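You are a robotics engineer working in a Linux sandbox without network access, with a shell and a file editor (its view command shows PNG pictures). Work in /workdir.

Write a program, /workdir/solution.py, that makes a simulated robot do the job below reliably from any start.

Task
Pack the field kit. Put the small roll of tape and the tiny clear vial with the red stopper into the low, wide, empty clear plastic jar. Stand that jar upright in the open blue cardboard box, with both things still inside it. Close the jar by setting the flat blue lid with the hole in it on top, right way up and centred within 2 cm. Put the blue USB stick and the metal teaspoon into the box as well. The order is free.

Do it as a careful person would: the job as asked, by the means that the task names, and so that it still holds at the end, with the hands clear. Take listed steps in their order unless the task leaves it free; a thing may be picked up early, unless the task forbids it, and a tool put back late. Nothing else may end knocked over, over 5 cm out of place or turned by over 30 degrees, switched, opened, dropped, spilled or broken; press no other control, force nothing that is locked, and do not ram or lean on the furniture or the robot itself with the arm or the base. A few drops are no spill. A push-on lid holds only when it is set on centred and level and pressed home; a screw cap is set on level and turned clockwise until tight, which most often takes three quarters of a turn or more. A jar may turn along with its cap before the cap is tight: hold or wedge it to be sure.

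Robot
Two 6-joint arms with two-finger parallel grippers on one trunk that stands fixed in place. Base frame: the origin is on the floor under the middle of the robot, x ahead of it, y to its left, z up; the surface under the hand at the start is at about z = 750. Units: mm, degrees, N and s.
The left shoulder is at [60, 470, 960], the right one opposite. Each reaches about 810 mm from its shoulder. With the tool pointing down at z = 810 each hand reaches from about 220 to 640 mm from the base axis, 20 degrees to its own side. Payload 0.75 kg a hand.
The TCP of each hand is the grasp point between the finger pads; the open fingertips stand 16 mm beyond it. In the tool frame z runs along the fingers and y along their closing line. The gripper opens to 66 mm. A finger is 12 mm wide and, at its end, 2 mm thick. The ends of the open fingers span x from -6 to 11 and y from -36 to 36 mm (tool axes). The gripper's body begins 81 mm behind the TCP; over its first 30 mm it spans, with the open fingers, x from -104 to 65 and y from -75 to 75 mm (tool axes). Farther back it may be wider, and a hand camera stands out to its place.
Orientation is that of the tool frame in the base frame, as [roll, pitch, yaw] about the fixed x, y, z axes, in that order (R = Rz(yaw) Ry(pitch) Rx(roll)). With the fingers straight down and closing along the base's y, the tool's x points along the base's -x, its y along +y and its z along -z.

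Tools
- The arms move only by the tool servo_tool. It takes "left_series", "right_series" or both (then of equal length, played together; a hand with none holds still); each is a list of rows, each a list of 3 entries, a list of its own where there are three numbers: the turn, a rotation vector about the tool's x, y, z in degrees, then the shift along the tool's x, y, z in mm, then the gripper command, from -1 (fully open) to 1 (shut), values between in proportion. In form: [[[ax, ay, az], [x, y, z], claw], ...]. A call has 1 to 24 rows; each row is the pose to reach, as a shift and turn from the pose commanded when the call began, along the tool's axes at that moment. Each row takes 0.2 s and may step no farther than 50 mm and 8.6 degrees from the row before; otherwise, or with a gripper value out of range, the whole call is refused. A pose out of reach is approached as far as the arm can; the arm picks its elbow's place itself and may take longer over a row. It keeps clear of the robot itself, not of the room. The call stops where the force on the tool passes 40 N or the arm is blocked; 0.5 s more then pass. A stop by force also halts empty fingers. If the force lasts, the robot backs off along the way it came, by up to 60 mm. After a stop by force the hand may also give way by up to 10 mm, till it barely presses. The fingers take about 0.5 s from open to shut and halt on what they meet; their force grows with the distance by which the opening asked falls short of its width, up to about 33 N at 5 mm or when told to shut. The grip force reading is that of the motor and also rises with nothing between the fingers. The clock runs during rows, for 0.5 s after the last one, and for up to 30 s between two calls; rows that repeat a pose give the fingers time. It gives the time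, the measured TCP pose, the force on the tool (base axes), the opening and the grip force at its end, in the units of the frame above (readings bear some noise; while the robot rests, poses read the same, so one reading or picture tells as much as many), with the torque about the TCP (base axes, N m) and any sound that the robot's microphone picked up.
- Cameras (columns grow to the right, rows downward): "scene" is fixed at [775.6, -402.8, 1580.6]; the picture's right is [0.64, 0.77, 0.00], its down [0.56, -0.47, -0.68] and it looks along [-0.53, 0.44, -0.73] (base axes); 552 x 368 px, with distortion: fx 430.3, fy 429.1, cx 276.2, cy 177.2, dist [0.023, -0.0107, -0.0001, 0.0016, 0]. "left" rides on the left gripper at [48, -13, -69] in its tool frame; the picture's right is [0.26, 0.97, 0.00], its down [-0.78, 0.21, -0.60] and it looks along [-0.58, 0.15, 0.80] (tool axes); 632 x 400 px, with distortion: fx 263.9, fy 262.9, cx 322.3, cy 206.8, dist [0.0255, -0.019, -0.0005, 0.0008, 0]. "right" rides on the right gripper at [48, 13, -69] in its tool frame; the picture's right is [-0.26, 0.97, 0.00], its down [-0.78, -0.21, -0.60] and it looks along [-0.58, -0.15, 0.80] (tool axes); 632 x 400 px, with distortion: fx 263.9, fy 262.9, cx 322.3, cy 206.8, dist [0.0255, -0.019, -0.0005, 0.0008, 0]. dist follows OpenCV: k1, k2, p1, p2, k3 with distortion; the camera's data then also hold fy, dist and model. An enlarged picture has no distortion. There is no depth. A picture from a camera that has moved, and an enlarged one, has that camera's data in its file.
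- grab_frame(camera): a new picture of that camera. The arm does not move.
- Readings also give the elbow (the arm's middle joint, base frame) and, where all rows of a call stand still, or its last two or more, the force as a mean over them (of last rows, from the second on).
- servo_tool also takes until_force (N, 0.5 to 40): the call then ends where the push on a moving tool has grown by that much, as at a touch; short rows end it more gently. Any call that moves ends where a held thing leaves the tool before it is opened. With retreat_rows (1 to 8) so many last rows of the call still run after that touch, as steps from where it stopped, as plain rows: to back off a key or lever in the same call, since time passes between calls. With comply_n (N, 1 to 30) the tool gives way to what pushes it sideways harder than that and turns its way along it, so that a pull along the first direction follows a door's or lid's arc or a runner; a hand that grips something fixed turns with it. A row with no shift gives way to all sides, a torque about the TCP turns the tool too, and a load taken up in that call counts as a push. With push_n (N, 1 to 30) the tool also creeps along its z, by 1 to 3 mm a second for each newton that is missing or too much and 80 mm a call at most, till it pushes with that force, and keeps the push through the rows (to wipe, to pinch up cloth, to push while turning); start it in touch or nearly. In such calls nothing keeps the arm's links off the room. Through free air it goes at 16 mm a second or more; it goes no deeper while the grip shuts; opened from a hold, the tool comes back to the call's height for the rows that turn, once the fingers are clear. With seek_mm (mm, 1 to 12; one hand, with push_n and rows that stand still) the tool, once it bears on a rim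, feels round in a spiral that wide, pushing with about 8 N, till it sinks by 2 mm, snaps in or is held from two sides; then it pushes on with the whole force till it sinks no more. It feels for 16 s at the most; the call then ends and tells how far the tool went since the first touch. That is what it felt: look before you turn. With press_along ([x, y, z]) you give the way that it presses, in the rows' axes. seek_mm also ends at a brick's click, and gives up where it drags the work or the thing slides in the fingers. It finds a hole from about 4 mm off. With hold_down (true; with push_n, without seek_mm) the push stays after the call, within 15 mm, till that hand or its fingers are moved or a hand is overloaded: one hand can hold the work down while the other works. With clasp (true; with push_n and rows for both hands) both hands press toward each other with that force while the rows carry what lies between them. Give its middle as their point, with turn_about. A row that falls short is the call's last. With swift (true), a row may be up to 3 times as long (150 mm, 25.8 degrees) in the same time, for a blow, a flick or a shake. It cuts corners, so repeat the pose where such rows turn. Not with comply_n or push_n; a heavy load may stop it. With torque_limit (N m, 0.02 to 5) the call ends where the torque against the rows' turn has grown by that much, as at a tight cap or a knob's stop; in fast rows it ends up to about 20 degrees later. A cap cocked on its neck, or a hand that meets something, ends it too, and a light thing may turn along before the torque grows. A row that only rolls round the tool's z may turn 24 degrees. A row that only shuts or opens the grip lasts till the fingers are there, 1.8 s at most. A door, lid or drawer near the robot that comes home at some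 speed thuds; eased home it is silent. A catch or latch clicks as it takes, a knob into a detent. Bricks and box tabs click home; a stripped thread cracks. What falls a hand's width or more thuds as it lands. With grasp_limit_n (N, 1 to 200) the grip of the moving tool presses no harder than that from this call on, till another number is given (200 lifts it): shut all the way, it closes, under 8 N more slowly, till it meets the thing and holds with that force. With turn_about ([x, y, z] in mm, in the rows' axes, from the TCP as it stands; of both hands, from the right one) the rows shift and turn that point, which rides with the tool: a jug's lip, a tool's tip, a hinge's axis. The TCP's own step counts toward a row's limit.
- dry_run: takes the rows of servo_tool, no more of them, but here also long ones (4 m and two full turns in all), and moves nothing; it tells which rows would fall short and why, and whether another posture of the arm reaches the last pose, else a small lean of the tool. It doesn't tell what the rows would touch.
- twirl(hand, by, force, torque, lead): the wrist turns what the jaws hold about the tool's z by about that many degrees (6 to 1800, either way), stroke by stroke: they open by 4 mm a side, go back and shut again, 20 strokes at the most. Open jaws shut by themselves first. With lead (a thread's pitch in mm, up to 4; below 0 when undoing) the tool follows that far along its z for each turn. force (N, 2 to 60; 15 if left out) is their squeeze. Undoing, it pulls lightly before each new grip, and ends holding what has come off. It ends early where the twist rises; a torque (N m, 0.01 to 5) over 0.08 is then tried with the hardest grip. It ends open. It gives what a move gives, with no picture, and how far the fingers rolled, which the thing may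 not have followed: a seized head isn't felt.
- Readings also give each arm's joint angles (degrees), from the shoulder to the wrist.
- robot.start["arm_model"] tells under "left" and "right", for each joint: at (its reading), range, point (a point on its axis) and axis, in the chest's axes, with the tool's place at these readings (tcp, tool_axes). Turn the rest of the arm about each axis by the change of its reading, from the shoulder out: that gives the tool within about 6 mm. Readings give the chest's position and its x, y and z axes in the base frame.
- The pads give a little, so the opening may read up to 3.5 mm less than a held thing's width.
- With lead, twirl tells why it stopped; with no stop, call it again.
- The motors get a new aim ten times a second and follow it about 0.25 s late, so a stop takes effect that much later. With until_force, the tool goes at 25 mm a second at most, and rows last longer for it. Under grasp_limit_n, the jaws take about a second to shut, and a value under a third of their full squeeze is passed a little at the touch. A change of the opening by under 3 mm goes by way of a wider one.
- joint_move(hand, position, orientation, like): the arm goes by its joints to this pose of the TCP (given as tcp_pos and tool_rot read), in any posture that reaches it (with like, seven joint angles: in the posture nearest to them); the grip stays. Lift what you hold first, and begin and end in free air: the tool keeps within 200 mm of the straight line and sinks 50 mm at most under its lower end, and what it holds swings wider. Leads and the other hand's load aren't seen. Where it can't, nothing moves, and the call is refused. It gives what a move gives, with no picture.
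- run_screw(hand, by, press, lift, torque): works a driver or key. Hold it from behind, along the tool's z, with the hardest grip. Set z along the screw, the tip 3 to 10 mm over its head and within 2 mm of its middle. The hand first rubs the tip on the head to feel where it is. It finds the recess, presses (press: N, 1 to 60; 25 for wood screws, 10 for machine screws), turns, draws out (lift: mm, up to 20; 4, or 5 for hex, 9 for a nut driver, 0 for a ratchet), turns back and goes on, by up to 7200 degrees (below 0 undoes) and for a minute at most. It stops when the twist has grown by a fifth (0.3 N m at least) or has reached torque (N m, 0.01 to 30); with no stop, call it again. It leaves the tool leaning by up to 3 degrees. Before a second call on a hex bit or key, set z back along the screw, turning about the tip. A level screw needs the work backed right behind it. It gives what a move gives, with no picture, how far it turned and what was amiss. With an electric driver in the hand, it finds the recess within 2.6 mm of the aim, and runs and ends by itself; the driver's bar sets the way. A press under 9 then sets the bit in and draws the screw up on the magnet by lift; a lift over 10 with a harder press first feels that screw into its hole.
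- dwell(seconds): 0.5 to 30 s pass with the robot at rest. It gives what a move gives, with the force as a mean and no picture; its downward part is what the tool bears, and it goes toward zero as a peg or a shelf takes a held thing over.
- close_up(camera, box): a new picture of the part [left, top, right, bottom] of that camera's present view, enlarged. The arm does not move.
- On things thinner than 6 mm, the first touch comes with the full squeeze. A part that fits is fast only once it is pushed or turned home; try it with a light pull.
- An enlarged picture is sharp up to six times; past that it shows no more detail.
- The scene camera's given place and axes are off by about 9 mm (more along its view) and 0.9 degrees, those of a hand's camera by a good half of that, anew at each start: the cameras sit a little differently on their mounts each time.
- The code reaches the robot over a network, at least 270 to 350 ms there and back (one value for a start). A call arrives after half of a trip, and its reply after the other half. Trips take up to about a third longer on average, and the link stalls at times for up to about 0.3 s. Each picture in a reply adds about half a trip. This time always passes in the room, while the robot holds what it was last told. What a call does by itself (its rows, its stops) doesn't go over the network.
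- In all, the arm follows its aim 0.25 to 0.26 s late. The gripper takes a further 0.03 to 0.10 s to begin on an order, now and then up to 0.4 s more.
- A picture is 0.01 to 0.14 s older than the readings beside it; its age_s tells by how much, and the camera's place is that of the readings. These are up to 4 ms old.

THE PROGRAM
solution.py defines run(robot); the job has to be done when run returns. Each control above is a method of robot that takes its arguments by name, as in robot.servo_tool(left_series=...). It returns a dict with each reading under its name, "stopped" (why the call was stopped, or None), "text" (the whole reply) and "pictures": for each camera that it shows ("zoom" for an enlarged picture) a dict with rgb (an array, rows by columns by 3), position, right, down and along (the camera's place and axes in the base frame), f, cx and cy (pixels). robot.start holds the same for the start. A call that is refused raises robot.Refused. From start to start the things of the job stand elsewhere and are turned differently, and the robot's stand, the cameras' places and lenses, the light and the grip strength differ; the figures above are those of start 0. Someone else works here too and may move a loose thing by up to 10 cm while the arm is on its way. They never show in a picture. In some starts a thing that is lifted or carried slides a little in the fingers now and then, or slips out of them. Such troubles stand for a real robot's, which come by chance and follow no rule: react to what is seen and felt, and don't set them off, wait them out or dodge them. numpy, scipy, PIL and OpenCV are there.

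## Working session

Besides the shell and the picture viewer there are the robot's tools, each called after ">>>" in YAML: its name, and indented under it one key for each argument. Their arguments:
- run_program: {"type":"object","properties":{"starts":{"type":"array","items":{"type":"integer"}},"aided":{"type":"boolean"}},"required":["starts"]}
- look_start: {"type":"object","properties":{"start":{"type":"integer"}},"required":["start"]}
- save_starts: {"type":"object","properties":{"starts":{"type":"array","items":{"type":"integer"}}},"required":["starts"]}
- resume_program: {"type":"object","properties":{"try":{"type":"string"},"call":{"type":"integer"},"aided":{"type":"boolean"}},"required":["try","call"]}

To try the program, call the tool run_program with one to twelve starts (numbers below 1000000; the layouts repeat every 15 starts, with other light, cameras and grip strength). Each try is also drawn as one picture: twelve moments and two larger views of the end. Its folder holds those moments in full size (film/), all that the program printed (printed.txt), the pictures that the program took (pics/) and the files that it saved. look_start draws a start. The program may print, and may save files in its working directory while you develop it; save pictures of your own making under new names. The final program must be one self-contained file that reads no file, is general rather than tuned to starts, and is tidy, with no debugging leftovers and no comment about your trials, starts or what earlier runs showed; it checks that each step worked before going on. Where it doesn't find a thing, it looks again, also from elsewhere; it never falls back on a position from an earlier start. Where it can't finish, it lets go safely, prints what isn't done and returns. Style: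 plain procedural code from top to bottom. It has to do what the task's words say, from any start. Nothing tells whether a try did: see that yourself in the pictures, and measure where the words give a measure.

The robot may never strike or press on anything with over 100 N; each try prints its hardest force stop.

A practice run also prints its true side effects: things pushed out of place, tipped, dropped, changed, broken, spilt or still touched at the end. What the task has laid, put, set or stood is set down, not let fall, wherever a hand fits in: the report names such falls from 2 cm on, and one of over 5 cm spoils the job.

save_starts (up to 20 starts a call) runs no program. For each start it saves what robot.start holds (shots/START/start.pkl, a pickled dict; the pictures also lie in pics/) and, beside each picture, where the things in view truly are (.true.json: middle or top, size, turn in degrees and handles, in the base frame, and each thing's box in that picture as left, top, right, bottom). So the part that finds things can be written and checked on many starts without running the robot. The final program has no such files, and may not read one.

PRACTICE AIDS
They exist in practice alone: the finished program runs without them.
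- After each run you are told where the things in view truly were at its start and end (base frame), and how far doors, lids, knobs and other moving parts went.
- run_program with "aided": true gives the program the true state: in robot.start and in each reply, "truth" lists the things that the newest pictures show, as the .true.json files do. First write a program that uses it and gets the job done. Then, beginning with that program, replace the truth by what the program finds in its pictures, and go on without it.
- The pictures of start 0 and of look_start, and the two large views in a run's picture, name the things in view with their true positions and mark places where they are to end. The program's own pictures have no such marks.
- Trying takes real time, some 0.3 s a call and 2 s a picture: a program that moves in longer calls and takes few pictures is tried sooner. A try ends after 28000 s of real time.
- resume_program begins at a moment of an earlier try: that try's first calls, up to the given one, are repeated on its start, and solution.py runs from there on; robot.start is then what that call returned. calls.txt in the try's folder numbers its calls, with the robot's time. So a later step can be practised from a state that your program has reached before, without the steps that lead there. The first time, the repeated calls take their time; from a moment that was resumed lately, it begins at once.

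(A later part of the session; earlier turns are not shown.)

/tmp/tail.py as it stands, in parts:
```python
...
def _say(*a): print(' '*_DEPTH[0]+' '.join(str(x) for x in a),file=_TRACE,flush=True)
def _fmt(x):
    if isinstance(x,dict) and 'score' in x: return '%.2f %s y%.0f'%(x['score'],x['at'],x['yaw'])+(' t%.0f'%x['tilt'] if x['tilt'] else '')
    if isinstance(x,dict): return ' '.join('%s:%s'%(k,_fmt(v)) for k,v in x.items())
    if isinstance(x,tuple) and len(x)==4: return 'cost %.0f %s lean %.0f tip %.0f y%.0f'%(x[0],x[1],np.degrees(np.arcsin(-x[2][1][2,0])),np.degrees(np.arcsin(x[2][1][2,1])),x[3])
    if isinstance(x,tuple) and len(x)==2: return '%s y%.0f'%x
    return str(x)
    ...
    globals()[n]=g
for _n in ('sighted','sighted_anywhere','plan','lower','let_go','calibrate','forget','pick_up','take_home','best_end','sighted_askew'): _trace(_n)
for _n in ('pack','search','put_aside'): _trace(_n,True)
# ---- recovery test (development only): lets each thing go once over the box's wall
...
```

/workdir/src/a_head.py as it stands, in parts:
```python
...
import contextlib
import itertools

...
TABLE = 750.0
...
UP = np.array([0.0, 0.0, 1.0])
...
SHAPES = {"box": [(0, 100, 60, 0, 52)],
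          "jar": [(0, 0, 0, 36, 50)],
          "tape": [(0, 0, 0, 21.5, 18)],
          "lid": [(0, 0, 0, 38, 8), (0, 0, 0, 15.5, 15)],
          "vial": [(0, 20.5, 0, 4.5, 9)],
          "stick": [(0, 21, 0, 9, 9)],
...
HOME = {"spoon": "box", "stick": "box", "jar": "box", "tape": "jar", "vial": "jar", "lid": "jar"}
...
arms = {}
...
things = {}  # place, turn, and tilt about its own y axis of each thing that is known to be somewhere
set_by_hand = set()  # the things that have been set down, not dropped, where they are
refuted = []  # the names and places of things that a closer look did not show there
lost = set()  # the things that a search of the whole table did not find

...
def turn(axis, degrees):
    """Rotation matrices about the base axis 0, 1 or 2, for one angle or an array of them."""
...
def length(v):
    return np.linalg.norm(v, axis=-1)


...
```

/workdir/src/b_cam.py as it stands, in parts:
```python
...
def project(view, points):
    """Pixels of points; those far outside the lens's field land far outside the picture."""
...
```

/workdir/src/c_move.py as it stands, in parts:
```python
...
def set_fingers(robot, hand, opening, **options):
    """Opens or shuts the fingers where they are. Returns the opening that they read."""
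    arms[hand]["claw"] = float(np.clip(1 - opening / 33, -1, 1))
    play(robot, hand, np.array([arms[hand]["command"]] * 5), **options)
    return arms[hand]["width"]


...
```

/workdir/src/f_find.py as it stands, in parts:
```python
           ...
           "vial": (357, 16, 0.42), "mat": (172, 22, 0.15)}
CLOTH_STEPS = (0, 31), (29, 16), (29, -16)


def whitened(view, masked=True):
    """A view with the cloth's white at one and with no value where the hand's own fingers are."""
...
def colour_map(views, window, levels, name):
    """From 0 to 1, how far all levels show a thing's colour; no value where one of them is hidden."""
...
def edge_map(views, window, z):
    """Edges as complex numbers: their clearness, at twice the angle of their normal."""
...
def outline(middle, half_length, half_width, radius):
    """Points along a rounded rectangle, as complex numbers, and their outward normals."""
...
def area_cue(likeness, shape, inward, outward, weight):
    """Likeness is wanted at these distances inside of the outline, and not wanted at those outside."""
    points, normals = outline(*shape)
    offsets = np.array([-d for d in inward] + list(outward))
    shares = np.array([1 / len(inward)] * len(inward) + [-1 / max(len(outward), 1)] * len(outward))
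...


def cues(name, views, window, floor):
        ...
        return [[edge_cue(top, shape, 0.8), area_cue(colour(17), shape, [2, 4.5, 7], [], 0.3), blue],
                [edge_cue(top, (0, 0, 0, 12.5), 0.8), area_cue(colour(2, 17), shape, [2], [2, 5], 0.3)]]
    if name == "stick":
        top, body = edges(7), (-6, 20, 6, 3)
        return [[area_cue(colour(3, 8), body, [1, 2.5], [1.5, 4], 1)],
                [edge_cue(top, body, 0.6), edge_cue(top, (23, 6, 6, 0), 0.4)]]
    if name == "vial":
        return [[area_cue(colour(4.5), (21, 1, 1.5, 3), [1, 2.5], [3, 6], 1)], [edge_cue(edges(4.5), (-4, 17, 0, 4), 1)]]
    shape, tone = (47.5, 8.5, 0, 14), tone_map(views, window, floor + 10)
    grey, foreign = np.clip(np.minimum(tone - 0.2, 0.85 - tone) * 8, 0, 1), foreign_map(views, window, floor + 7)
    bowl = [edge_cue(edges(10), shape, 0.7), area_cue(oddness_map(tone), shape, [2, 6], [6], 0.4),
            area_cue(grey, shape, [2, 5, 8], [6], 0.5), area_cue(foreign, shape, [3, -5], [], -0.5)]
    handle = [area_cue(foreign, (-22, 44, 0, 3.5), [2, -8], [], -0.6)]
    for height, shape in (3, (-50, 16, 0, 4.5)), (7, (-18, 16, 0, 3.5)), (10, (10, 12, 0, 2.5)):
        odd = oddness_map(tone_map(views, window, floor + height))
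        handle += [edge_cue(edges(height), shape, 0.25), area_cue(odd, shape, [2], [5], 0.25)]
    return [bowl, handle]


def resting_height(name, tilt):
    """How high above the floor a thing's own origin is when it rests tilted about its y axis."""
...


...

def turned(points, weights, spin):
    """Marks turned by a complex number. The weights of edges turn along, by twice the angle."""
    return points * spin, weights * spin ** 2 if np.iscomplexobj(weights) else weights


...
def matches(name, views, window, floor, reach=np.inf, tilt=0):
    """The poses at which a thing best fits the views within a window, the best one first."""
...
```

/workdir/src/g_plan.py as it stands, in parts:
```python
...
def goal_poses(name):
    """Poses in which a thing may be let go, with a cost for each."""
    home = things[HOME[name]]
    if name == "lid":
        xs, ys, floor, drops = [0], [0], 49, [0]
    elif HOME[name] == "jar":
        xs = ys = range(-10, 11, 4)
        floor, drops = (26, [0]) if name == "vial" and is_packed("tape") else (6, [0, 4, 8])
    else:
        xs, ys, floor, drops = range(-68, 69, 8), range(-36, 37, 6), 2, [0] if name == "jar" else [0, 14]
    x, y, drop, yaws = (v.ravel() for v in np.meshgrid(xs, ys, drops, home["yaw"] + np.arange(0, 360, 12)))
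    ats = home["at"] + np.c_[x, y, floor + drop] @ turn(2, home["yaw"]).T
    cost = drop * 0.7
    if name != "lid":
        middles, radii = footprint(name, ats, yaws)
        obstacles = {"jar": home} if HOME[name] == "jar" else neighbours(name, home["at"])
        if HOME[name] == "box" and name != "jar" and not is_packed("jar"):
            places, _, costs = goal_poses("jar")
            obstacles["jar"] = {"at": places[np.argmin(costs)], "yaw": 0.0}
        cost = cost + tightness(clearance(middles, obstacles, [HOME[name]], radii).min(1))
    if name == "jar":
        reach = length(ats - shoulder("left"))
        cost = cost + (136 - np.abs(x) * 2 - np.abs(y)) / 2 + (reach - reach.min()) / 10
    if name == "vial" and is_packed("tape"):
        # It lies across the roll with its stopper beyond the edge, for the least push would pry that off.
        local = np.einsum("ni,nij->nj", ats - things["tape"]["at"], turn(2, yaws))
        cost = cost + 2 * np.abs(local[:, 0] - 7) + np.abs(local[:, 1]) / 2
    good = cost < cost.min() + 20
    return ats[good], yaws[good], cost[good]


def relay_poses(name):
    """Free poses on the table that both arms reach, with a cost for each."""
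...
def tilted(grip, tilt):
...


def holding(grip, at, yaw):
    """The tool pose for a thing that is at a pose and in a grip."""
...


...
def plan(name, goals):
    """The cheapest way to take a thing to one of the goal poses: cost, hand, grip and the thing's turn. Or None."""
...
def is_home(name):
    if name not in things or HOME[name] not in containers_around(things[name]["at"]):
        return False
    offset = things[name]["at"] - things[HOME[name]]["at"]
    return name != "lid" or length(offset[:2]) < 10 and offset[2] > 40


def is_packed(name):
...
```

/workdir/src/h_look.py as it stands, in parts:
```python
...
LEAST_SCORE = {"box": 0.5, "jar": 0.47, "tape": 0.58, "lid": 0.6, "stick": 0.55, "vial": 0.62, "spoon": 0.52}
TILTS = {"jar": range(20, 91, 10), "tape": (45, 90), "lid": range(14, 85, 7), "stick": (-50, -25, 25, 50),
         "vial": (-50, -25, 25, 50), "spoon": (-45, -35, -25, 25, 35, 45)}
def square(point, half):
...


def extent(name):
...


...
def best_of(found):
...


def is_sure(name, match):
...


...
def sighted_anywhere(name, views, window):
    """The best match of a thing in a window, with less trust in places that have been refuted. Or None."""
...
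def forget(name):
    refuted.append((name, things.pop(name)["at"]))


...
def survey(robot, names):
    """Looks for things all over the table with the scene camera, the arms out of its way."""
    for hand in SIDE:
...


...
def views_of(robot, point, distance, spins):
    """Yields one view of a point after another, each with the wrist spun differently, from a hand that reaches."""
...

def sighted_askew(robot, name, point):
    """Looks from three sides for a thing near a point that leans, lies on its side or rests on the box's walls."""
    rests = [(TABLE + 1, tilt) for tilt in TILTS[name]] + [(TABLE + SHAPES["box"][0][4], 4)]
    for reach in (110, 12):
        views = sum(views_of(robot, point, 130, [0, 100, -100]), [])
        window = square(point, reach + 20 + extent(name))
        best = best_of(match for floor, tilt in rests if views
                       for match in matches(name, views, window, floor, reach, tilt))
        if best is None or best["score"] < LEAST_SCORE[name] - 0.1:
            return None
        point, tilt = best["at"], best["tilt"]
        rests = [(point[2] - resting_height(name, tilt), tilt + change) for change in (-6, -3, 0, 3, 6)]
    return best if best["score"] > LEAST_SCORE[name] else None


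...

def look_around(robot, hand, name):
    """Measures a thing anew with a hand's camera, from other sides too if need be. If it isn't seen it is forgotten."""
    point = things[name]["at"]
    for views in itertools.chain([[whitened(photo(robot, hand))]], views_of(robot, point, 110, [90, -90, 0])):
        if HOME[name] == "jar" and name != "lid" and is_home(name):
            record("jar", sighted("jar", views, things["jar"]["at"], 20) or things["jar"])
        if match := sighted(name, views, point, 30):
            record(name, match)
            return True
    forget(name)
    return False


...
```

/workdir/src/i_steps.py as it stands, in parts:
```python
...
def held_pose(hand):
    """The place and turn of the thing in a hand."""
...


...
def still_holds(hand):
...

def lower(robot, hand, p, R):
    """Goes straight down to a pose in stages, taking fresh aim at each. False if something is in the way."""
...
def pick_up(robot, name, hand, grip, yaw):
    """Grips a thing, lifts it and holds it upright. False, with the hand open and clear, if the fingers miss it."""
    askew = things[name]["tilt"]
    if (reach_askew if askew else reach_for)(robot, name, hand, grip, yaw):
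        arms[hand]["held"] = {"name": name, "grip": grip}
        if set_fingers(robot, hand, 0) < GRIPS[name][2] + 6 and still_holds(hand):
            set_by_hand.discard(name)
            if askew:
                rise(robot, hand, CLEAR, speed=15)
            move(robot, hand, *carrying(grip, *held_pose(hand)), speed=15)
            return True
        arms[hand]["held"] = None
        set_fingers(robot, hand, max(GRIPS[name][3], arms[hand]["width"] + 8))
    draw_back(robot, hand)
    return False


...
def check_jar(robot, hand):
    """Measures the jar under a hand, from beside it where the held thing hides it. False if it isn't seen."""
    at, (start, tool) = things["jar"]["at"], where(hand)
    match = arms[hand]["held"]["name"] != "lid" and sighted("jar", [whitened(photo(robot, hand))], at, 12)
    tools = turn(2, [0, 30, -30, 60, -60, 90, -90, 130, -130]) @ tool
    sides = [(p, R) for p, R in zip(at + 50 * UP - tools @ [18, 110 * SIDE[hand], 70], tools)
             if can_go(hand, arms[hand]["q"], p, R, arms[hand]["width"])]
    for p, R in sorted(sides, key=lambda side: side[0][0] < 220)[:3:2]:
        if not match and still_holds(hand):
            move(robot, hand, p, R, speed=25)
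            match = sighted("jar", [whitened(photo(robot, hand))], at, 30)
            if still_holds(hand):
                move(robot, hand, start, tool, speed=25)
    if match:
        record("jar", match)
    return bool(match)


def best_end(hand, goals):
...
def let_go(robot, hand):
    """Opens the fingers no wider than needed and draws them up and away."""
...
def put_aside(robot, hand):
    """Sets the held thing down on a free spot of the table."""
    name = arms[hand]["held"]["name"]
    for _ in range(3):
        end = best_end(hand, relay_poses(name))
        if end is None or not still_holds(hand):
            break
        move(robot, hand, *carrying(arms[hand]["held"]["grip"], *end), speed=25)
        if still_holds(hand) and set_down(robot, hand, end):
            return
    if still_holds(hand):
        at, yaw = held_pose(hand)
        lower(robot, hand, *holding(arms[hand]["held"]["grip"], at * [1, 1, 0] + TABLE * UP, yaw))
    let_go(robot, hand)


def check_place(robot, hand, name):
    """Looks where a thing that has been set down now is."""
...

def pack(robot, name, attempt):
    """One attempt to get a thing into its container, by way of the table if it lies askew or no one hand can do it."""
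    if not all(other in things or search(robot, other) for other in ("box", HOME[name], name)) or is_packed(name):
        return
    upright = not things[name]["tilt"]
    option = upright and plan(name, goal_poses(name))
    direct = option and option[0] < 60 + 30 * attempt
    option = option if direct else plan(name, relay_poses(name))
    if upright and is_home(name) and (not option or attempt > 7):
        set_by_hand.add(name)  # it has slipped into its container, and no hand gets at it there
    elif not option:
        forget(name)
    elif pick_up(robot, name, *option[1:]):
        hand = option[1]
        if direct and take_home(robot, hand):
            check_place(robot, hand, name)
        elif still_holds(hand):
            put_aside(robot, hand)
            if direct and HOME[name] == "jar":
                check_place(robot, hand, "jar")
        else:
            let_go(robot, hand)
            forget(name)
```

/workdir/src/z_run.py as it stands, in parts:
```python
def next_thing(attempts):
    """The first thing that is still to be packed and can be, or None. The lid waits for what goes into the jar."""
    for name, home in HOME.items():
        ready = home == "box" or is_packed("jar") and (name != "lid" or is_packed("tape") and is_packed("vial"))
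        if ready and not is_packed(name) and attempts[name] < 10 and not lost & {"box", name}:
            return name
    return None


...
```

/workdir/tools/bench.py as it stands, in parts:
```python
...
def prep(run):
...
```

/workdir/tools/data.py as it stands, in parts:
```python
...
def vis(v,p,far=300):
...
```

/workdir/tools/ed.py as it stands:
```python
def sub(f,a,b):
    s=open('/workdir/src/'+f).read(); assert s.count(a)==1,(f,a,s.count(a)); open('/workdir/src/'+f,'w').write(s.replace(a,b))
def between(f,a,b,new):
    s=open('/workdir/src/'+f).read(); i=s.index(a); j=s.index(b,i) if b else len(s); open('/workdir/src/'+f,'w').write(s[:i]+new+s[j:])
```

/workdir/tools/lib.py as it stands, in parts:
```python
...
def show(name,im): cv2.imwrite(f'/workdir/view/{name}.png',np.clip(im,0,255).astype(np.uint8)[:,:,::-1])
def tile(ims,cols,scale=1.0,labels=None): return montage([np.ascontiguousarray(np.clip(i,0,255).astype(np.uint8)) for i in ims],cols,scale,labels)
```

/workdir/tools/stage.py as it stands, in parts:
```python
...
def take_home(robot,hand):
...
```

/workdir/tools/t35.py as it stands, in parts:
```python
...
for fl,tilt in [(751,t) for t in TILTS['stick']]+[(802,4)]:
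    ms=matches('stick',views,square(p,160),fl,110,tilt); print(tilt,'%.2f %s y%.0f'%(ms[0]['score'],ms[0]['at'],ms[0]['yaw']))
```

>>> run_program:
  starts: [33,34,43]
  aided: true

```text
start 33: the program ran to its end; ended at 1575 s after 454 calls; force stops 0; side effects: filter jar tipped; filter jar was dropped, not set down; picture: runs/013_start33/film.png
truly, at the start (base frame, mm): tape roll middle [257.0, 348.0, 759.0], turned -74.0 degrees; collecting jar middle [615.0, 232.0, 778.0], turned -90.0 degrees; small vial middle [535.0, 196.0, 757.0], turned 0.0 degrees; kit box inside top [408.0, 16.0, 752.0], turned 87.0 degrees; jar lid middle [279.0, 107.0, 757.0], turned -9.0 degrees; usb stick middle [422.0, 232.0, 754.0], turned 173.0 degrees; open kit box middle [408.0, 16.0, 776.0], turned 87.0 degrees; teaspoon middle [298.0, -177.0, 757.0], turned -31.0 degrees; vial stopper middle [535.0, 221.0, 758.0], turned 0.0 degrees; porcelain sand sachet middle [575.0, 310.0, 758.0]; quartz sand sachet middle [591.0, 99.0, 759.0]; funnel middle [637.0, 148.0, 772.0], turned -90.0 degrees; small bag middle [650.0, 433.0, 753.0], turned -94.0 degrees; granite sachet middle [687.0, 319.0, 760.0]; cutting mat middle [659.0, 185.0, 751.0], turned -90.0 degrees; foam disc middle [583.0, 36.0, 767.0], turned 83.0 degrees
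truly, at the end (base frame, mm): tape roll middle [257.0, 348.0, 759.0], turned -74.0 degrees; collecting jar middle [477.0, 164.0, 785.0], turned 165.0 degrees; small vial middle [535.0, 196.0, 757.0], turned 0.0 degrees; kit box inside top [419.0, 16.0, 752.0], turned 87.0 degrees; jar lid middle [279.0, 107.0, 757.0], turned -9.0 degrees; usb stick middle [399.0, 15.0, 756.0], turned 159.0 degrees; open kit box middle [419.0, 16.0, 776.0], turned 87.0 degrees; teaspoon middle [369.0, -85.0, 798.0], turned -98.0 degrees; sponge middle [555.0, -620.0, 766.0]; porcelain sand sachet middle [575.0, 310.0, 758.0]; vial stopper middle [535.0, 221.0, 758.0], turned 0.0 degrees
truly, parts that move: salt jar clasp turns from 0 (shut) to 155 (open) degrees: 155 at the start, 155 to 155 on the way, 155 at the end
p:spoon p:spoon s:spoon p:stick p:jar p:jar s:jar p:jar s:jar p:jar s:jar p:jar s:jar p:jar s:jar p:jar s:jar p:jar s:jar p:jar s:jar p:jar s:jar Not packed: jar, tape, vial, lid

start 34: the program ran to its end; ended at 997 s after 352 calls; force stops 0; side effects: filter jar tipped; picture: runs/013_start34/film.png
truly, at the start (base frame, mm): tape roll middle [281.0, 307.0, 759.0], turned -116.0 degrees; collecting jar middle [565.0, 182.0, 778.0], turned -90.0 degrees; small vial middle [485.0, 146.0, 757.0], turned 0.0 degrees; kit box inside top [330.0, -70.0, 752.0], turned 0.0 degrees; jar lid middle [297.0, 131.0, 757.0], turned 49.0 degrees; usb stick middle [304.0, 43.0, 754.0], turned -159.0 degrees; open kit box middle [330.0, -70.0, 776.0], turned 0.0 degrees; teaspoon middle [368.0, -191.0, 757.0], turned 175.0 degrees; porcelain sand sachet middle [525.0, 260.0, 758.0]; foam disc middle [533.0, -14.0, 767.0], turned 83.0 degrees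; vial stopper middle [485.0, 171.0, 758.0], turned 0.0 degrees; small bag middle [600.0, 383.0, 753.0], turned -94.0 degrees; filter tube middle [548.0, -16.0, 769.0], turned 83.0 degrees; filter pad middle [543.0, -16.0, 764.0], turned 84.0 degrees; quartz sand sachet middle [541.0, 49.0, 759.0]; lamp head middle [605.0, 380.0, 1303.0], turned to -0.0 degrees (shut 0.0, open 45.0)
truly, at the end (base frame, mm): tape roll middle [281.0, 307.0, 759.0], turned -116.0 degrees; collecting jar middle [367.0, 45.0, 785.0], turned -174.0 degrees; small vial middle [485.0, 146.0, 757.0], turned 0.0 degrees; kit box inside top [330.0, -70.0, 752.0], turned 0.0 degrees; jar lid middle [297.0, 131.0, 757.0], turned 49.0 degrees; usb stick middle [372.0, -53.0, 756.0], turned 145.0 degrees; open kit box middle [330.0, -70.0, 776.0], turned 0.0 degrees; teaspoon middle [378.0, -90.0, 783.0], turned 154.0 degrees; sponge middle [505.0, -670.0, 766.0]; porcelain sand sachet middle [525.0, 260.0, 758.0]; small bag middle [600.0, 383.0, 753.0], turned -94.0 degrees; vial stopper middle [485.0, 171.0, 758.0], turned 0.0 degrees
truly, parts that move: lamp head turns from 0 (shut) to 45 (open) degrees: -0 at the start, -0 to -0 on the way, -0 at the end; salt jar clasp turns from 0 (shut) to 155 (open) degrees: 155 at the start, 155 to 155 on the way, 155 at the end; module button slides from 0 (shut) to 2 (open) mm: -0 at the start, -0 to -0 on the way, -0 at the end; soda jar clasp turns from 0 (shut) to 155 (open) degrees: 155 at the start, 155 to 155 on the way, 155 at the end
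p:spoon p:spoon s:spoon p:spoon p:spoon p:spoon p:spoon p:spoon p:spoon p:stick p:jar p:left p:jar p:jar s:jar Not packed: jar, tape, vial, lid

start 43: the program ran to its end; ended at 1341 s after 420 calls; force stops 0; side effects: filter jar tipped; filter jar was dropped, not set down; picture: runs/013_start43/film.png
truly, at the start (base frame, mm): tape roll middle [358.0, 114.0, 759.0], turned 90.0 degrees; collecting jar middle [565.0, 182.0, 778.0], turned -90.0 degrees; small vial middle [485.0, 146.0, 757.0], turned 0.0 degrees; kit box inside top [326.0, -56.0, 752.0], turned 167.0 degrees; jar lid middle [271.0, 107.0, 757.0], turned -148.0 degrees; usb stick middle [396.0, 183.0, 754.0], turned -152.0 degrees; open kit box middle [326.0, -56.0, 776.0], turned 167.0 degrees; teaspoon middle [341.0, -252.0, 757.0], turned 157.0 degrees; vial stopper middle [485.0, 171.0, 758.0], turned 0.0 degrees; porcelain sand sachet middle [525.0, 261.0, 758.0]; foam disc middle [533.0, -14.0, 767.0], turned 83.0 degrees; filter tube middle [548.0, -16.0, 769.0], turned 83.0 degrees; filter pad middle [543.0, -15.0, 764.0], turned 84.0 degrees; quartz sand sachet middle [541.0, 49.0, 759.0]; funnel middle [587.0, 98.0, 772.0], turned -90.0 degrees; filter tube middle [599.0, -22.0, 769.0], turned 83.0 degrees
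truly, at the end (base frame, mm): tape roll middle [358.0, 114.0, 759.0], turned 90.0 degrees; collecting jar middle [359.0, 67.0, 785.0], turned -13.0 degrees; small vial middle [485.0, 146.0, 757.0], turned 0.0 degrees; kit box inside top [333.0, -47.0, 752.0], turned 167.0 degrees; jar lid middle [271.0, 107.0, 757.0], turned -148.0 degrees; usb stick middle [338.0, -34.0, 756.0], turned 83.0 degrees; open kit box middle [333.0, -47.0, 776.0], turned 167.0 degrees; teaspoon middle [361.0, -95.0, 792.0], turned 71.0 degrees; sponge middle [505.0, -670.0, 766.0]; porcelain sand sachet middle [525.0, 261.0, 758.0]; small bag middle [600.0, 383.0, 753.0], turned -94.0 degrees; vial stopper middle [485.0, 171.0, 758.0], turned 0.0 degrees
truly, parts that move: salt jar clasp turns from 0 (shut) to 155 (open) degrees: 155 at the start, 155 to 155 on the way, 155 at the end; module button slides from 0 (shut) to 2 (open) mm: -0 at the start, -0 to -0 on the way, -0 at the end; soda jar clasp turns from 0 (shut) to 155 (open) degrees: 155 at the start, 155 to 155 on the way, 155 at the end; salt jar lid turns from 0 (shut) to 203 (open) degrees: 203.2 at the start, 203.2 to 203.2 on the way, 203.2 at the end
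p:spoon p:spoon s:spoon p:spoon p:spoon p:spoon p:spoon p:spoon p:spoon p:stick p:jar p:jar s:jar p:jar s:jar p:jar s:jar Not packed: jar, tape, vial, lid
```

```bash
cd /workdir; for s in 33 34 43; do echo == $s; grep -E "STAGED|askew|!!|pick_up|> put_aside|plan |sighted_anywhere .* = 0|sighted spoon" runs/013_start$s/trace.txt | tail -n +8 | grep -v "stick" | cut -c1-90 | uniq | head -26; done
```

```text
== 33
 sighted spoon = 0.40 [ 293.5 -179.0  750.0] y328 d[ 0.2 -0.8  0.0] v31
 pick_up spoon right = True w5.0
 STAGED spoon out -1 [360.0, -85.0, 798.0] yaw -89.0 tilt 44 age 0
  sighted_anywhere spoon = 0.77 [341.5 -78.0 752.0] y286 
 plan spoon = None 
 plan jar = cost 15 left lean 0 tip 0 y50 
 pick_up jar left = True w3.3
 STAGED jar out 7 [477.0, 164.0, 785.0] yaw 165.0 tilt 89 age 0
  sighted_askew jar = 0.49 [451.0  49.7 787.0] y-3 t87 
 plan jar = None 
  sighted_askew jar = 0.53 [507.2  37.0 786.8] y176 t84 
 plan jar = cost 140 right lean -40 tip 0 y176 
 pick_up jar right = False w66.2
  sighted_askew jar = 0.53 [450.7  35.7 786.8] y0 t84 
 plan jar = None 
  sighted_askew jar = 0.54 [450.2  29.5 786.8] y-1 t84 
 plan jar = None 
  sighted_askew jar = 0.53 [449.2  30.2 786.7] y0 t83 
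 plan jar = None 
  sighted_askew jar = 0.53 [450.7  37.2 786.8] y0 t84 
 plan jar = None 
  sighted_askew jar = 0.52 [450.7  37.7 786.8] y0 t84 
 plan jar = None 
  sighted_askew jar = 0.52 [456.2  47.0 787.0] y0 t90 
 plan jar = None 
  sighted_askew jar = 0.55 [450.2  38.0 786.8] y-1 t84 
== 34
 sighted spoon = 0.68 [ 367.0 -188.0  750.0] y174 d[ 1.2 -0.5  0.0] v28
 pick_up spoon right = True w5.2
 STAGED spoon out 3 [374.0, -104.0, 788.0] yaw 135.0 tilt 36 age 0
  sighted_anywhere spoon = 0.58 [ 349.8 -123.2  752.0] y98 
  sighted_anywhere spoon = 0.66 [389.4 -99.4 752.0] y150 
 plan spoon = cost 41 right lean -20 tip 0 y150 
 sighted spoon = 0.77 [ 380.7 -110.4  752.0] y135 d[ -8.8 -11.0   0.0] v39
 pick_up spoon right = False w66.1
 plan spoon = cost 51 right lean -20 tip 0 y135 
 sighted spoon = 0.71 [ 384.7 -107.1  752.0] y139 d[4.0 3.2 0.0] v40
 sighted spoon = 0.73 [ 384.9 -108.1  752.0] y140 d[ 0.2 -1.0  0.0] v41
 pick_up spoon right = False w65.8
 plan spoon = cost 49 right lean -20 tip 0 y139 
 sighted spoon = 0.80 [388.9 -93.6 752.0] y154 d[ 4.2 13.5  0.0] v42
 pick_up spoon right = False w65.8
 plan spoon = cost 29 right lean -15 tip 0 y154 
 sighted spoon = 0.79 [387.9 -96.6 752.0] y150 d[-1.0 -3.0  0.0] v43
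 sighted spoon = 0.68 [389.9 -94.4 752.0] y153 d[2.0 2.2 0.0] v44
 pick_up spoon right = False w65.9
 plan spoon = cost 33 right lean -20 tip 0 y150 
 sighted spoon = 0.63 [379.4 -86.9 752.0] y155 d[-8.5  9.8  0.0] v45
 pick_up spoon right = False w65.9
 plan spoon = cost 14 right lean -20 tip 0 y155 
 sighted spoon = 0.59 [379.7 -88.4 752.0] y155 d[ 0.2 -1.5  0.0] v46
 sighted spoon = 0.64 [374.9 -86.9 752.0] y160 d[-4.8  1.5  0.0] v47
 pick_up spoon right = False w66.3
== 43
 sighted spoon = 0.61 [ 335.8 -253.8  750.0] y157 d[-3.0  1.5  0.0] v30
 pick_up spoon right = True w4.4
 STAGED spoon out 13 [344.0, -108.0, 794.0] yaw 69.0 tilt 38 age 0
  sighted_anywhere spoon = 0.61 [ 318.2 -103.8  752.0] y38 
  sighted_anywhere spoon = 0.55 [ 345.3 -128.8  750.0] y75 
  sighted_askew spoon = None 
  sighted_anywhere spoon = 0.73 [ 357.1 -129.6  752.0] y88 
 plan spoon = cost 105 right lean -20 tip 0 y88 
 sighted spoon = 0.90 [ 332.6 -122.9  750.0] y62 d[-24.5   6.8  -2.0] v50
 pick_up spoon right = False w65.8
 plan spoon = cost 125 right lean -20 tip 0 y62 
 sighted spoon = 0.97 [ 337.4 -124.9  750.0] y67 d[ 4.8 -2.0  0.0] v51
 pick_up spoon right = False w65.4
 plan spoon = cost 104 right lean -20 tip 0 y67 
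 sighted spoon = 0.94 [ 340.4 -119.4  750.0] y66 d[3.0 5.5 0.0] v52
 pick_up spoon right = False w65.8
 plan spoon = cost 27 right lean -15 tip 0 y66 
 sighted spoon = 0.63 [ 353.1 -116.9  752.0] y76 d[12.8  2.5  2.0] v53
 pick_up spoon right = False w65.8
 plan spoon = cost 17 right lean -10 tip 0 y76 
 sighted spoon = 0.53 [ 345.6 -115.6  752.0] y69 d[-7.5  1.2  0.0] v54
 sighted spoon = 0.65 [ 355.6 -118.6  752.0] y77 d[10.0 -3.0  0.0] v55
 pick_up spoon right = False w65.9
 plan spoon = cost 18 right lean -15 tip 0 y69 
 sighted spoon = 0.66 [ 363.9 -115.4  752.0] y78 d[18.2  0.2  0.0] v56
 pick_up spoon right = False w65.9
```

```bash
cd /workdir/tools; cat > t36.py <<'E'
from data import *
ims=[];lab=[]
for run,p in (('013_start33',(477,164,785.)),('013_start34',(367,45,785.)),('013_start43',(359,67,785.))):
    d=prep(run); V=d['views']; p=np.array(p); k=0
    n0=next(v['n'] for v in V if 'take_home' in v['stack'] and 'stick' in v['things'] and is_packed is not None and v['camera']=='scene' and 'photo' in v['stack'] and length(v['things']['stick']['at']-v['things']['box']['at'])<90)
    for v in V[n0+1:n0+45]:
        if vis(whitened(v),p,1500 if v['camera']=='scene' else 330) and k<5:
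            u,w=project(v,p).astype(int); ims.append(np.pad(v['rgb'],((115,115),(115,115),(0,0)))[w:w+230,u:u+230]); lab.append('%s.%d %s'%(run[-2:],v['n'],v['camera'])); k+=1
    while k<5: ims.append(ims[-1]*0); lab.append(''); k+=1
show('a',tile(ims,5,1.05,lab))
E
python3 t36.py
```

```text
(no output)
```

View /workdir/view/a.png

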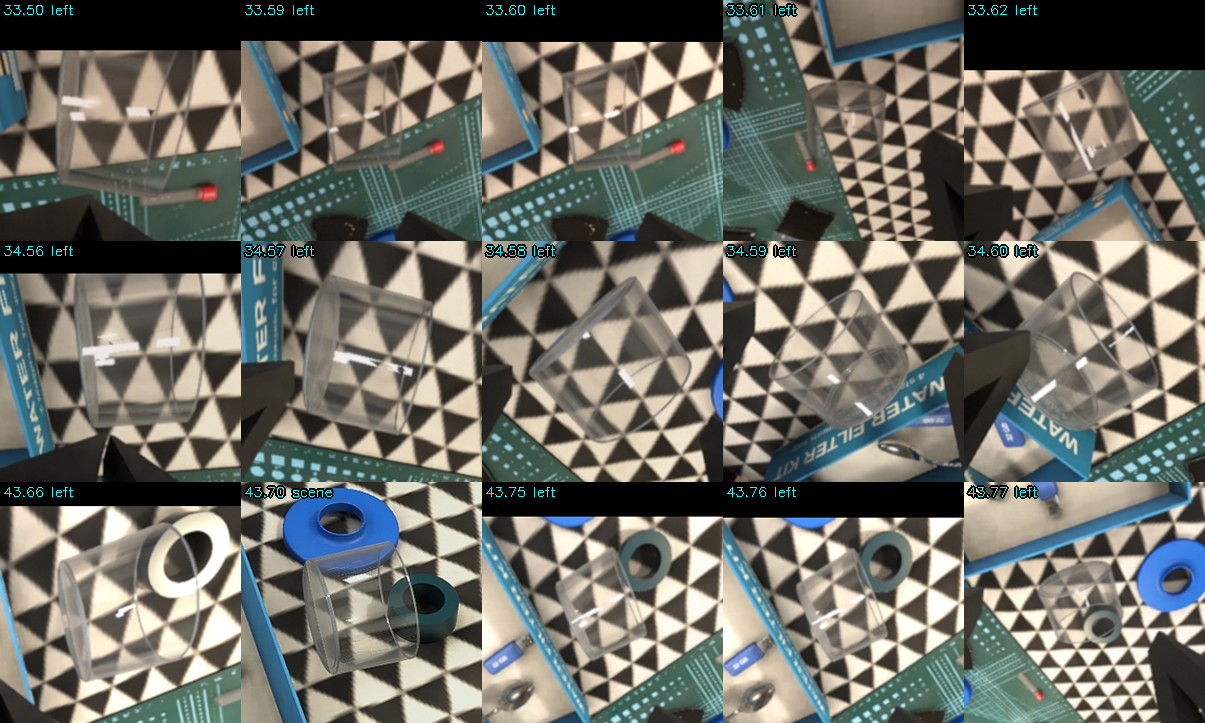

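```bash
cd /workdir/tools; cat > t37.py <<'E'
from data import *
import lib
def mk(k):
  def askew_cues(name, views, window, level, tilt):
    cache={}
    def layered(make_map, points, height, weights):
        x, _, z = turn(1, tilt) @ [points.real, points.imag, np.broadcast_to(height,len(points))]
        layers = 4 * np.round((level + z) / 4)
        for layer in set(layers):
            if (make_map,layer) not in C:
                stack=np.array([make_map([view], window, layer) for view in views]); C[make_map,layer]=np.nansum(stack, 0) / np.maximum(np.isfinite(stack).sum(0), 1.5)
        return [(C[make_map,layer],(x + 1j * points.imag)[layers == layer], weights[layers == layer]) for layer in set(layers)]
    def edges(shape, height, weight):
        points, normals = outline(*shape)
        normals = normals.real + 1j * normals.imag * np.cos(np.radians(tilt))
        weights = normals ** 2 / np.sum(np.abs(normals) ** 2)
        return layered(edge_map, points, height, weight * weights)
    h=np.tile(np.arange(3,49,2.),2); pts=np.repeat([1j,-1j],len(h)//2)*(34+h*.04)
    sides=lambda w: layered(edge_map,pts,h,np.full(len(h),-w/len(h)+0j))
    p,_=outline(0,0,0,30); blue=lambda w:[c for z in (5,45) for c in layered(bluemap,p,z,np.full(len(p),-w/2/len(p)))]
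    if k==0: return [edges((0, 0, 0, 35.5), 50, 1), edges((0, 0, 0, 33), 2, 1)]
    if k==1: return [edges((0, 0, 0, 35.5), 50, .6)+ edges((0, 0, 0, 34), 1, .4)+blue(.5), sides(1)]
    if k==2: return [edges((0, 0, 0, 35.5), 50, .7)+sides(.3)+blue(.5), edges((0, 0, 0, 34), 1, .7)+sides(.3)]
  return askew_cues
def bluemap(views,window,z): return colour_map(views,window,[z],'box')
for run,p,ns in (('013_start33',(477,164,785.),(60,61,62)),('013_start34',(367,45,785.),(58,59,60)),('013_start43',(359,67,785.),(76,77,78))):
    d=prep(run); V=d['views']; p=np.array(p); views=[whitened(V[n]) for n in ns]; C={}
    for k in range(3):
        lib.askew_cues=mk(k); ms=[m for t in (88,) for m in matches('jar',views,square(p,180),751,125,t)]
        for m in ms: m['c']=m['at']+turn(2,m['yaw'])@turn(1,m['tilt'])@[0,0,25]-p
        g=[m for m in ms if length(m['c'])<18]; b=[m for m in ms if length(m['c'])>=18]
        print(run[-2:],k,' '.join('%.2f %s y%.0f'%(m['score'],m['c'],m['yaw']) for m in g[:2]),'| false',' '.join('%.2f %s'%(m['score'],m['c'][:2]) for m in b[:1]))
E
python3 t37.py
```

```text
33 0  | false 0.54 [   8.3 -106.4]
33 1 0.47 [-1.6 -2.0  2.9] y74 0.46 [-1.7 -1.9  2.9] y255 | false 0.41 [-48.9 -89.3]
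33 2 0.44 [-1.6 -2.0  2.9] y74 0.41 [-1.7 -1.9  2.9] y255 | false 0.33 [52.2 30.5]
34 0  | false 0.40 [-47.2 -11.9]
34 1 0.39 [-0.8  3.0  2.9] y90 0.37 [-16.1   2.5   2.9] y88 | false 0.32 [-17.0   6.6]
34 2 0.36 [-0.8  3.0  2.9] y90 0.34 [-16.6   2.7   2.9] y89 | false 0.29 [-17.0   6.3]
43 0  | false 0.50 [-50.0 -71.8]
43 1 0.48 [ 2.8 -4.5  2.9] y76 0.44 [ 3.0 -4.2  2.9] y256 | false 0.41 [  15.1 -110.2]
43 2 0.44 [ 2.8 -4.3  2.9] y76 0.42 [ 3.0 -4.2  2.9] y256 | false 0.37 [99.7 78.7]
```

```bash
cd /workdir/tools; python3 - <<'E'
from ed import *
between('f_find.py','def askew_cues(','def turned(','''def askew_cues(name, views, window, level, tilt):
    """The two groups of marks for a tilted thing. Each mark is read at its own height, as a mean over the views."""
    @functools.cache
    def layer_map(colour, z):
        stack = np.array([colour_map([view], window, [z], colour) if colour else edge_map([view], window, z)
                          for view in views])
        return np.nansum(stack, 0) / np.maximum(np.isfinite(stack).sum(0), 1.5)

    def layered(colour, points, heights, weights):
        x, _, z = turn(1, tilt) @ np.broadcast_arrays(points.real, points.imag, heights)
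        layers = 3 * np.round((level + z) / 3)
        return [(layer_map(colour, layer), (x + 1j * points.imag)[layers == layer], weights[layers == layer])
                for layer in set(layers)]

    def edges(shape, height, weight):
        points, normals = outline(*shape)
        normals = normals.real + 1j * normals.imag * np.cos(np.radians(tilt))
        return layered(None, points, height, weight * normals ** 2 / np.sum(np.abs(normals) ** 2))

    def area(colour, shape, height, inward, outward, weight):
        _, points, weights = area_cue(None, shape, inward, outward, weight)
        return layered(colour, points, height, weights)

    if name == "jar":
        heights, sides = (v.ravel() for v in np.meshgrid(np.arange(3, 49, 2), [1j, -1j]))
        walls = layered(None, sides * (34 + heights / 25), heights, 0.3 * sides ** 2 / len(sides))
        blue = area("box", (0, 0, 0, 35), 25, [5], [], -0.5)
        return [edges((0, 0, 0, 35.5), 50, 0.7) + walls + blue, edges((0, 0, 0, 34), 1, 0.7) + walls]
    if name == "lid":
        return [edges((0, 0, 0, 37.5), 4, 0.6) + edges((0, 0, 0, 15), 15, 0.4),
                area(name, (0, 0, 0, 38), 5, [3, 14], [5], 1)]
    if name == "tape":
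        shape = 0, 0, 0, 21.5
        return [edges(shape, 18, 0.5) + edges(shape, 0, 0.5), area(name, shape, 9, [3], [8], 1)]
    if name == "stick":
        body = -6, 20, 6, 3
        return [edges(body, 6, 0.6) + edges((23, 6, 6, 0), 6, 0.4), area(name, body, 5, [2], [4], 1)]
    if name == "vial":
        return [edges((-4, 17, 0, 4), 4.5, 1), area(name, (21, 1, 1.5, 3), 4.5, [2], [5], 1)]
    return [edges(SPOON_BOWL, 10, 1), [cue for height, shape in SPOON_HANDLE for cue in edges(shape, height, 0.33)]]


''')
sub('f_find.py','''CLOTH_STEPS = (0, 31), (29, 16), (29, -16)
''','''CLOTH_STEPS = (0, 31), (29, 16), (29, -16)
SPOON_BOWL = 47.5, 8.5, 0, 14
SPOON_HANDLE = (3, (-50, 16, 0, 4.5)), (7, (-18, 16, 0, 3.5)), (10, (10, 12, 0, 2.5))  # height and outline of its parts
''')
sub('f_find.py','shape, tone = (47.5, 8.5, 0, 14),','shape, tone = SPOON_BOWL,')
sub('f_find.py','in (3, (-50, 16, 0, 4.5)), (7, (-18, 16, 0, 3.5)), (10, (10, 12, 0, 2.5)):','in SPOON_HANDLE:')
sub('a_head.py','import itertools','import functools\nimport itertools')
E
cat > t38.py <<'E'
from data import *
d=prep('013_start43'); V=d['views']
ns=[v['n'] for v in V if 'sighted_askew' in v['stack']][:3]; print(ns,[V[n]['truth']['teaspoon'] for n in ns][-1])
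views=[whitened(V[n]) for n in ns]; p=np.array([344,-108,794.])
for tilt in (-50,-45,-40,-35,-30,-25,1,25,30,35,40,45,50):
    t0=time.time(); ms=matches('spoon',views,square(p,150),752,60,tilt); print(tilt,' '.join('%.2f %s y%.0f'%(m['score'],m['at']-p,m['yaw']) for m in ms[:2]),'%.0fs'%(time.time()-t0))
ims=[]
for n in ns:
    v=V[n]; u,w=project(v,p).astype(int); ims.append(np.pad(v['rgb'],((150,150),(150,150),(0,0)))[w:w+300,u:u+300])
show('a',tile(ims,3,1.2))
E
python3 t38.py
```

```text
[42, 43, 44] {'name': 'teaspoon', 'centre': [344.0, -108.0, 794.0], 'size': [140.0, 29.0, 14.0], 'yaw': 69.0, 'tilt': 38, 'foot_top_z': [746.0, 843.0], 'handles': [[339.0, -122.0, 806.0]], 'at': 108}
-50 0.45 [-19.2 -13.8  11.6] y342 0.38 [ 13.0 -21.8  11.6] y172 12s
-45 0.38 [-20.8 -12.0   7.5] y346 0.35 [ -6.8 -16.2   7.5] y345 12s
-40 0.39 [-17.5 -13.2   3.0] y344 0.34 [  6.8 -22.2   3.0] y174 11s
-35 0.45 [-18.5 -13.5  -1.8] y343 0.38 [  9.8 -22.8  -1.8] y173 10s
-30 0.44 [-22.8 -12.5  -7.0] y342 0.37 [-25.8 -21.2  -7.0] y338 9s
-25 0.39 [-20.2  -5.8 -12.4] y358 0.39 [-60.8 -10.5 -12.4] y330 8s
1 0.39 [-59.8  -3.8 -40.8] y335 0.38 [ 37.2 -30.5 -40.8] y339 2s
25 0.39 [ -2.0 -17.0 -12.6] y71 0.36 [-60.5   3.5 -12.6] y148 7s
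30 0.43 [ -2.0 -15.0  -7.2] y70 0.37 [-61.8   4.0  -7.2] y148 9s
35 0.49 [ -2.0 -10.8  -2.1] y69 0.37 [-59.5  -6.8  -2.1] y170 10s
40 0.49 [-1.8 -8.0  2.7] y68 0.36 [-61.0  -1.0   2.7] y178 10s
45 0.39 [-2.2 -6.5  7.1] y66 0.34 [-37.0 -19.8   7.1] y173 10s
50 0.33 [-39.0 -21.8  11.2] y169 0.30 [-22.8  29.5  11.2] y8 12s
```

View /workdir/view/a.png

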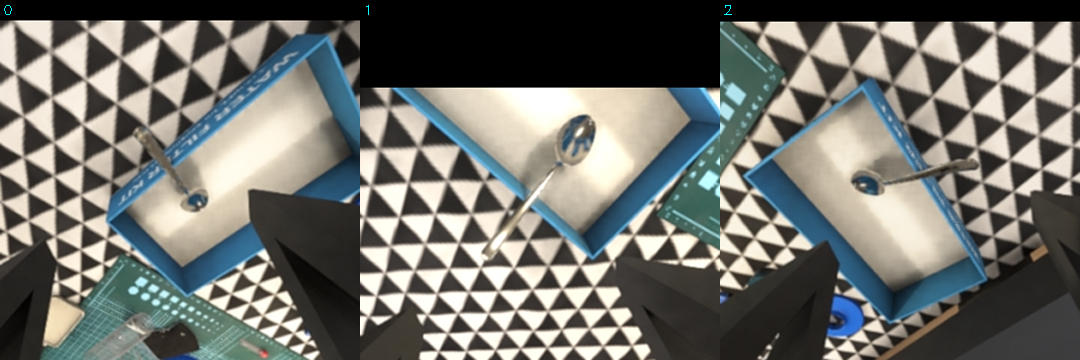

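```bash
cd /workdir/tools; python3 - <<'E'
from ed import *
sub('f_find.py','''    return [edges(SPOON_BOWL, 10, 1), [cue for height, shape in SPOON_HANDLE for cue in edges(shape, height, 0.33)]]
''','''    return [edges(SPOON_BOWL, 10, 1.2) + area("box", SPOON_BOWL, 10, [2], [], -0.5),
            sum((edges(shape, z, 0.4) + area("box", shape, z, [2], [], -0.2) for z, shape in SPOON_HANDLE), [])]
''')
E
cat > t38.py <<'E'
from data import *
d=prep('013_start43'); V=d['views']
views=[whitened(V[n]) for n in (42,43,44)]; p=np.array([344,-108,794.])
def row(views,p,tilts,fl):
  for tilt in tilts:
    ms=matches('spoon',views,square(p,130),fl,40,tilt); print(tilt,' '.join('%.2f %s y%.0f'%(m['score'],(m['at']-p)[:2],m['yaw']) for m in ms[:1]),end=' | ')
  print()
row(views,p,(-50,-35,-25,1,25,35,40,45),752)
for run in ('013_start33','013_start34','013_start43','011_start41'):
    d=prep(run); V=d['views']; p=next(v['things'] for v in V if 'spoon' in v['things'])['spoon']['at']
    vs=[whitened(v) for v in V[:30] if v['camera']!='scene' and vis(whitened(v),p,300)][:3]
    print(run,len(vs),end=' '); row(vs,p,(-35,-25,1,25,35),750)
E
python3 t38.py
```

```text
-50 0.34 [-18.2 -15.0] y-2 | -35 0.33 [-17.0  -9.2] y335 | -25 0.37 [-20.0  -2.0] y351 | 1 0.42 [  3.2 -21.0] y77 | 25 0.46 [ -2.0 -17.0] y71 | 35 0.59 [ -2.0 -10.8] y69 | 40 0.57 [-1.8 -8.0] y68 | 45 0.46 [-2.2 -6.5] y66 | 
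013_start33 3 -35 0.28 [ 26.8 -16.8] y173 | -25 0.31 [  8.2 -26.5] y150 | 1 0.50 [0.8 0.0] y327 | 25 0.32 [18.0 17.8] y302 | 35 0.28 [ 5.5 -1.8] y327 | 
013_start34 3 -35 0.31 [ -0.5 -31.8] y354 | -25 0.30 [-17.5 -27.8] y332 | 1 0.49 [0.0 2.0] y175 | 25 0.31 [11.5  1.5] y175 | 35 0.31 [ 7.5 -5.0] y168 | 
013_start43 3 -35 0.37 [-22.5  12.8] y257 | -25 0.35 [-23.0   4.5] y161 | 1 0.62 [-1.5  0.2] y155 | 25 0.38 [12.0  4.0] y331 | 35 0.30 [13.8  6.8] y341 | 
011_start41 3 -35 0.35 [ 0.2 39.5] y283 | -25 0.37 [-9.8 -8.0] y94 | 1 0.70 [0.2 0.0] y276 | 25 0.43 [13.8 21.2] y93 | 35 0.39 [15.5 18.8] y95 | 
```

```bash
cd /workdir/tools; python3 - <<'E'
from ed import *
sub('a_head.py','''lost = set()''','''fallen = set()  # the things that have slipped from the fingers and have not been gripped since
lost = set()''')
between('h_look.py','def sighted_askew(','def look_around(','''def last_places(name):
    return [at for other, at in refuted if other == name][-1:]


def search(robot, name):
    """Looks for a thing with the scene camera, then with the hands from all over the table, till a match is sure."""
    best = survey(robot, [name])[name]
    points = last_places(name) + [thing["at"] for thing in (best, things.get("box")) if thing]
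    points += [np.array([x, y, TABLE]) for y in (350, 175, 0, -175, -350) for x in (280, 440, 600)]
    for spin, point in itertools.product((0, 100), points):
        if is_sure(name, best) or best and spin:
            break
        for views in views_of(robot, point, 130, [spin]):
            best = best_of([best, sighted_anywhere(name, views, square(point, 200))])
    if best:
        record(name, best)
    else:
        lost.add(name)
    return best is not None


def search_askew(robot, name):
    """Looks from three sides at a fallen thing. Keeps its pose if it leans, lies on its side or is on the box's walls."""
    best = survey(robot, [name])[name]
    point = best["at"] if is_sure(name, best) else last_places(name)[0]
    rests = [(TABLE + 1, tilt) for tilt in (1, *TILTS[name])] + [(TABLE + SHAPES["box"][0][4], 4)]
    for reach in (130, 12):
        views = sum(views_of(robot, point, 130, [0, 100, -100]), [])
        window = square(point, reach + 20 + extent(name))
        best = best_of(match for floor, tilt in rests if views
                       for match in matches(name, views, window, floor, reach, tilt))
        if best is None or best["score"] < 0.6 * LEAST_SCORE[name] or best["tilt"] == 1:
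            return
        point, tilt = best["at"], best["tilt"]
        rests = [(point[2] - resting_height(name, tilt), tilt + change) for change in (-5, -2.5, 0, 2.5, 5)]
    if best["score"] > 0.75 * LEAST_SCORE[name]:
        record(name, best)


''')
sub('h_look.py','"jar": range(20, 91, 10)','"jar": (20, 35, 50, 65, 88)')
sub('h_look.py','range(14, 85, 7)','range(15, 85, 10)')
sub('g_plan.py','is_packed("tape") else','is_home("tape") else')
sub('g_plan.py','not is_packed("jar")','not is_home("jar")')
sub('g_plan.py','and is_packed("tape"):','and is_home("tape"):')
sub('g_plan.py','''    if name not in things or HOME[name] not in''','''    if name not in things or things[name]["tilt"] or HOME[name] not in''')
sub('i_steps.py','''            set_by_hand.discard(name)
''','''            set_by_hand.discard(name)
            fallen.discard(name)
''')
sub('i_steps.py','''        arms[hand]["held"] = None
        set_fingers(robot, hand, max(''','''        arms[hand]["held"] = None
        forget(name)
        set_fingers(robot, hand, max(''')
sub('h_look.py','''    refuted.append((name, things.pop(name)["at"]))''','''    if name in things:
        refuted.append((name, things.pop(name)["at"]))''')
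sub('i_steps.py','''    if still_holds(hand):
        at, yaw = held_pose(hand)
        lower(robot, hand, *holding(arms[hand]["held"]["grip"], at * [1, 1, 0] + TABLE * UP, yaw))
    let_go(robot, hand)
''','''    if still_holds(hand):
        at, yaw = held_pose(hand)
        lower(robot, hand, *holding(arms[hand]["held"]["grip"], at * [1, 1, 0] + TABLE * UP, yaw))
    let_go(robot, hand)
    forget(name)
    fallen.add(name)
''')
sub('i_steps.py','''    """Sets the held thing down on a free spot of the table."""''','''    """Sets the held thing down on a free spot of the table, or else where it is. Notes it if it has slipped away."""''')
between('i_steps.py','def pack(',None,'''def pack(robot, name, attempt):
    """One attempt to get a thing into its container, by way of the table if it lies askew or no one hand can do it."""
    if name in fallen and name not in things and attempt % 4:
        search_askew(robot, name)
    if not all(other in things or search(robot, other) for other in ("box", HOME[name], name)) or is_packed(name):
        return
    option = not things[name]["tilt"] and plan(name, goal_poses(name))
    direct = option and option[0] < 60 + 30 * attempt
    option = option if direct else plan(name, relay_poses(name))
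    if not option and not is_home(name):
        forget(name)
    if not option or not pick_up(robot, name, *option[1:]):
        return
    hand = option[1]
    if direct and take_home(robot, hand):
        check_place(robot, hand, name)
        return
    put_aside(robot, hand)
    if direct and HOME[name] == "jar" and name not in fallen:
        check_place(robot, hand, "jar")


''')
sub('z_run.py','''is_packed("jar") and (name != "lid" or is_packed("tape") and is_packed("vial"))''','''is_home("jar") and (name != "lid" or is_home("tape") and is_home("vial"))''')
sub('z_run.py','attempts[name] < 10','attempts[name] < 12')
E
sed -i "s/,'sighted_askew'): _trace/): _trace/; s/for _n in ('pack','search','put_aside')/for _n in ('pack','search','put_aside','search_askew')/" trace.py
cat >> trace.py <<'E'
_record=record
def record(name,match):
    if match['tilt']: _say('ASKEW',name,_fmt(match))
    _record(name,match)
E
cd ..; cat tools/trace.py tools/stage.py > /tmp/tail.py; tools/build.sh dev /tmp/tail.py; cd tools; cat > t39.py <<'E'
from data import *
for run,c,yaw in (('013_start33',(477,164,786.),74),('013_start34',(367,45,786.),90),('013_start43',(359,67,786.),76)):
    d=prep(run); things.update(d['views'][45]['things']); things['jar']={'at':np.array(c)-turn(2,yaw)@turn(1,88)@[0,0,25],'yaw':yaw,'tilt':88}
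    o=plan('jar',relay_poses('jar')); print(o and (round(o[0]),o[1],np.degrees(np.arcsin(-o[2][1][2,0])),holding(tilted(o[2],88),things['jar']['at'],yaw)[0]))
E
python3 t39.py
```

```text
1571 solution.py
(14, 'left', np.float64(-19.999999999999993), array([449.6, 195.3, 791.7]))
None
None
```

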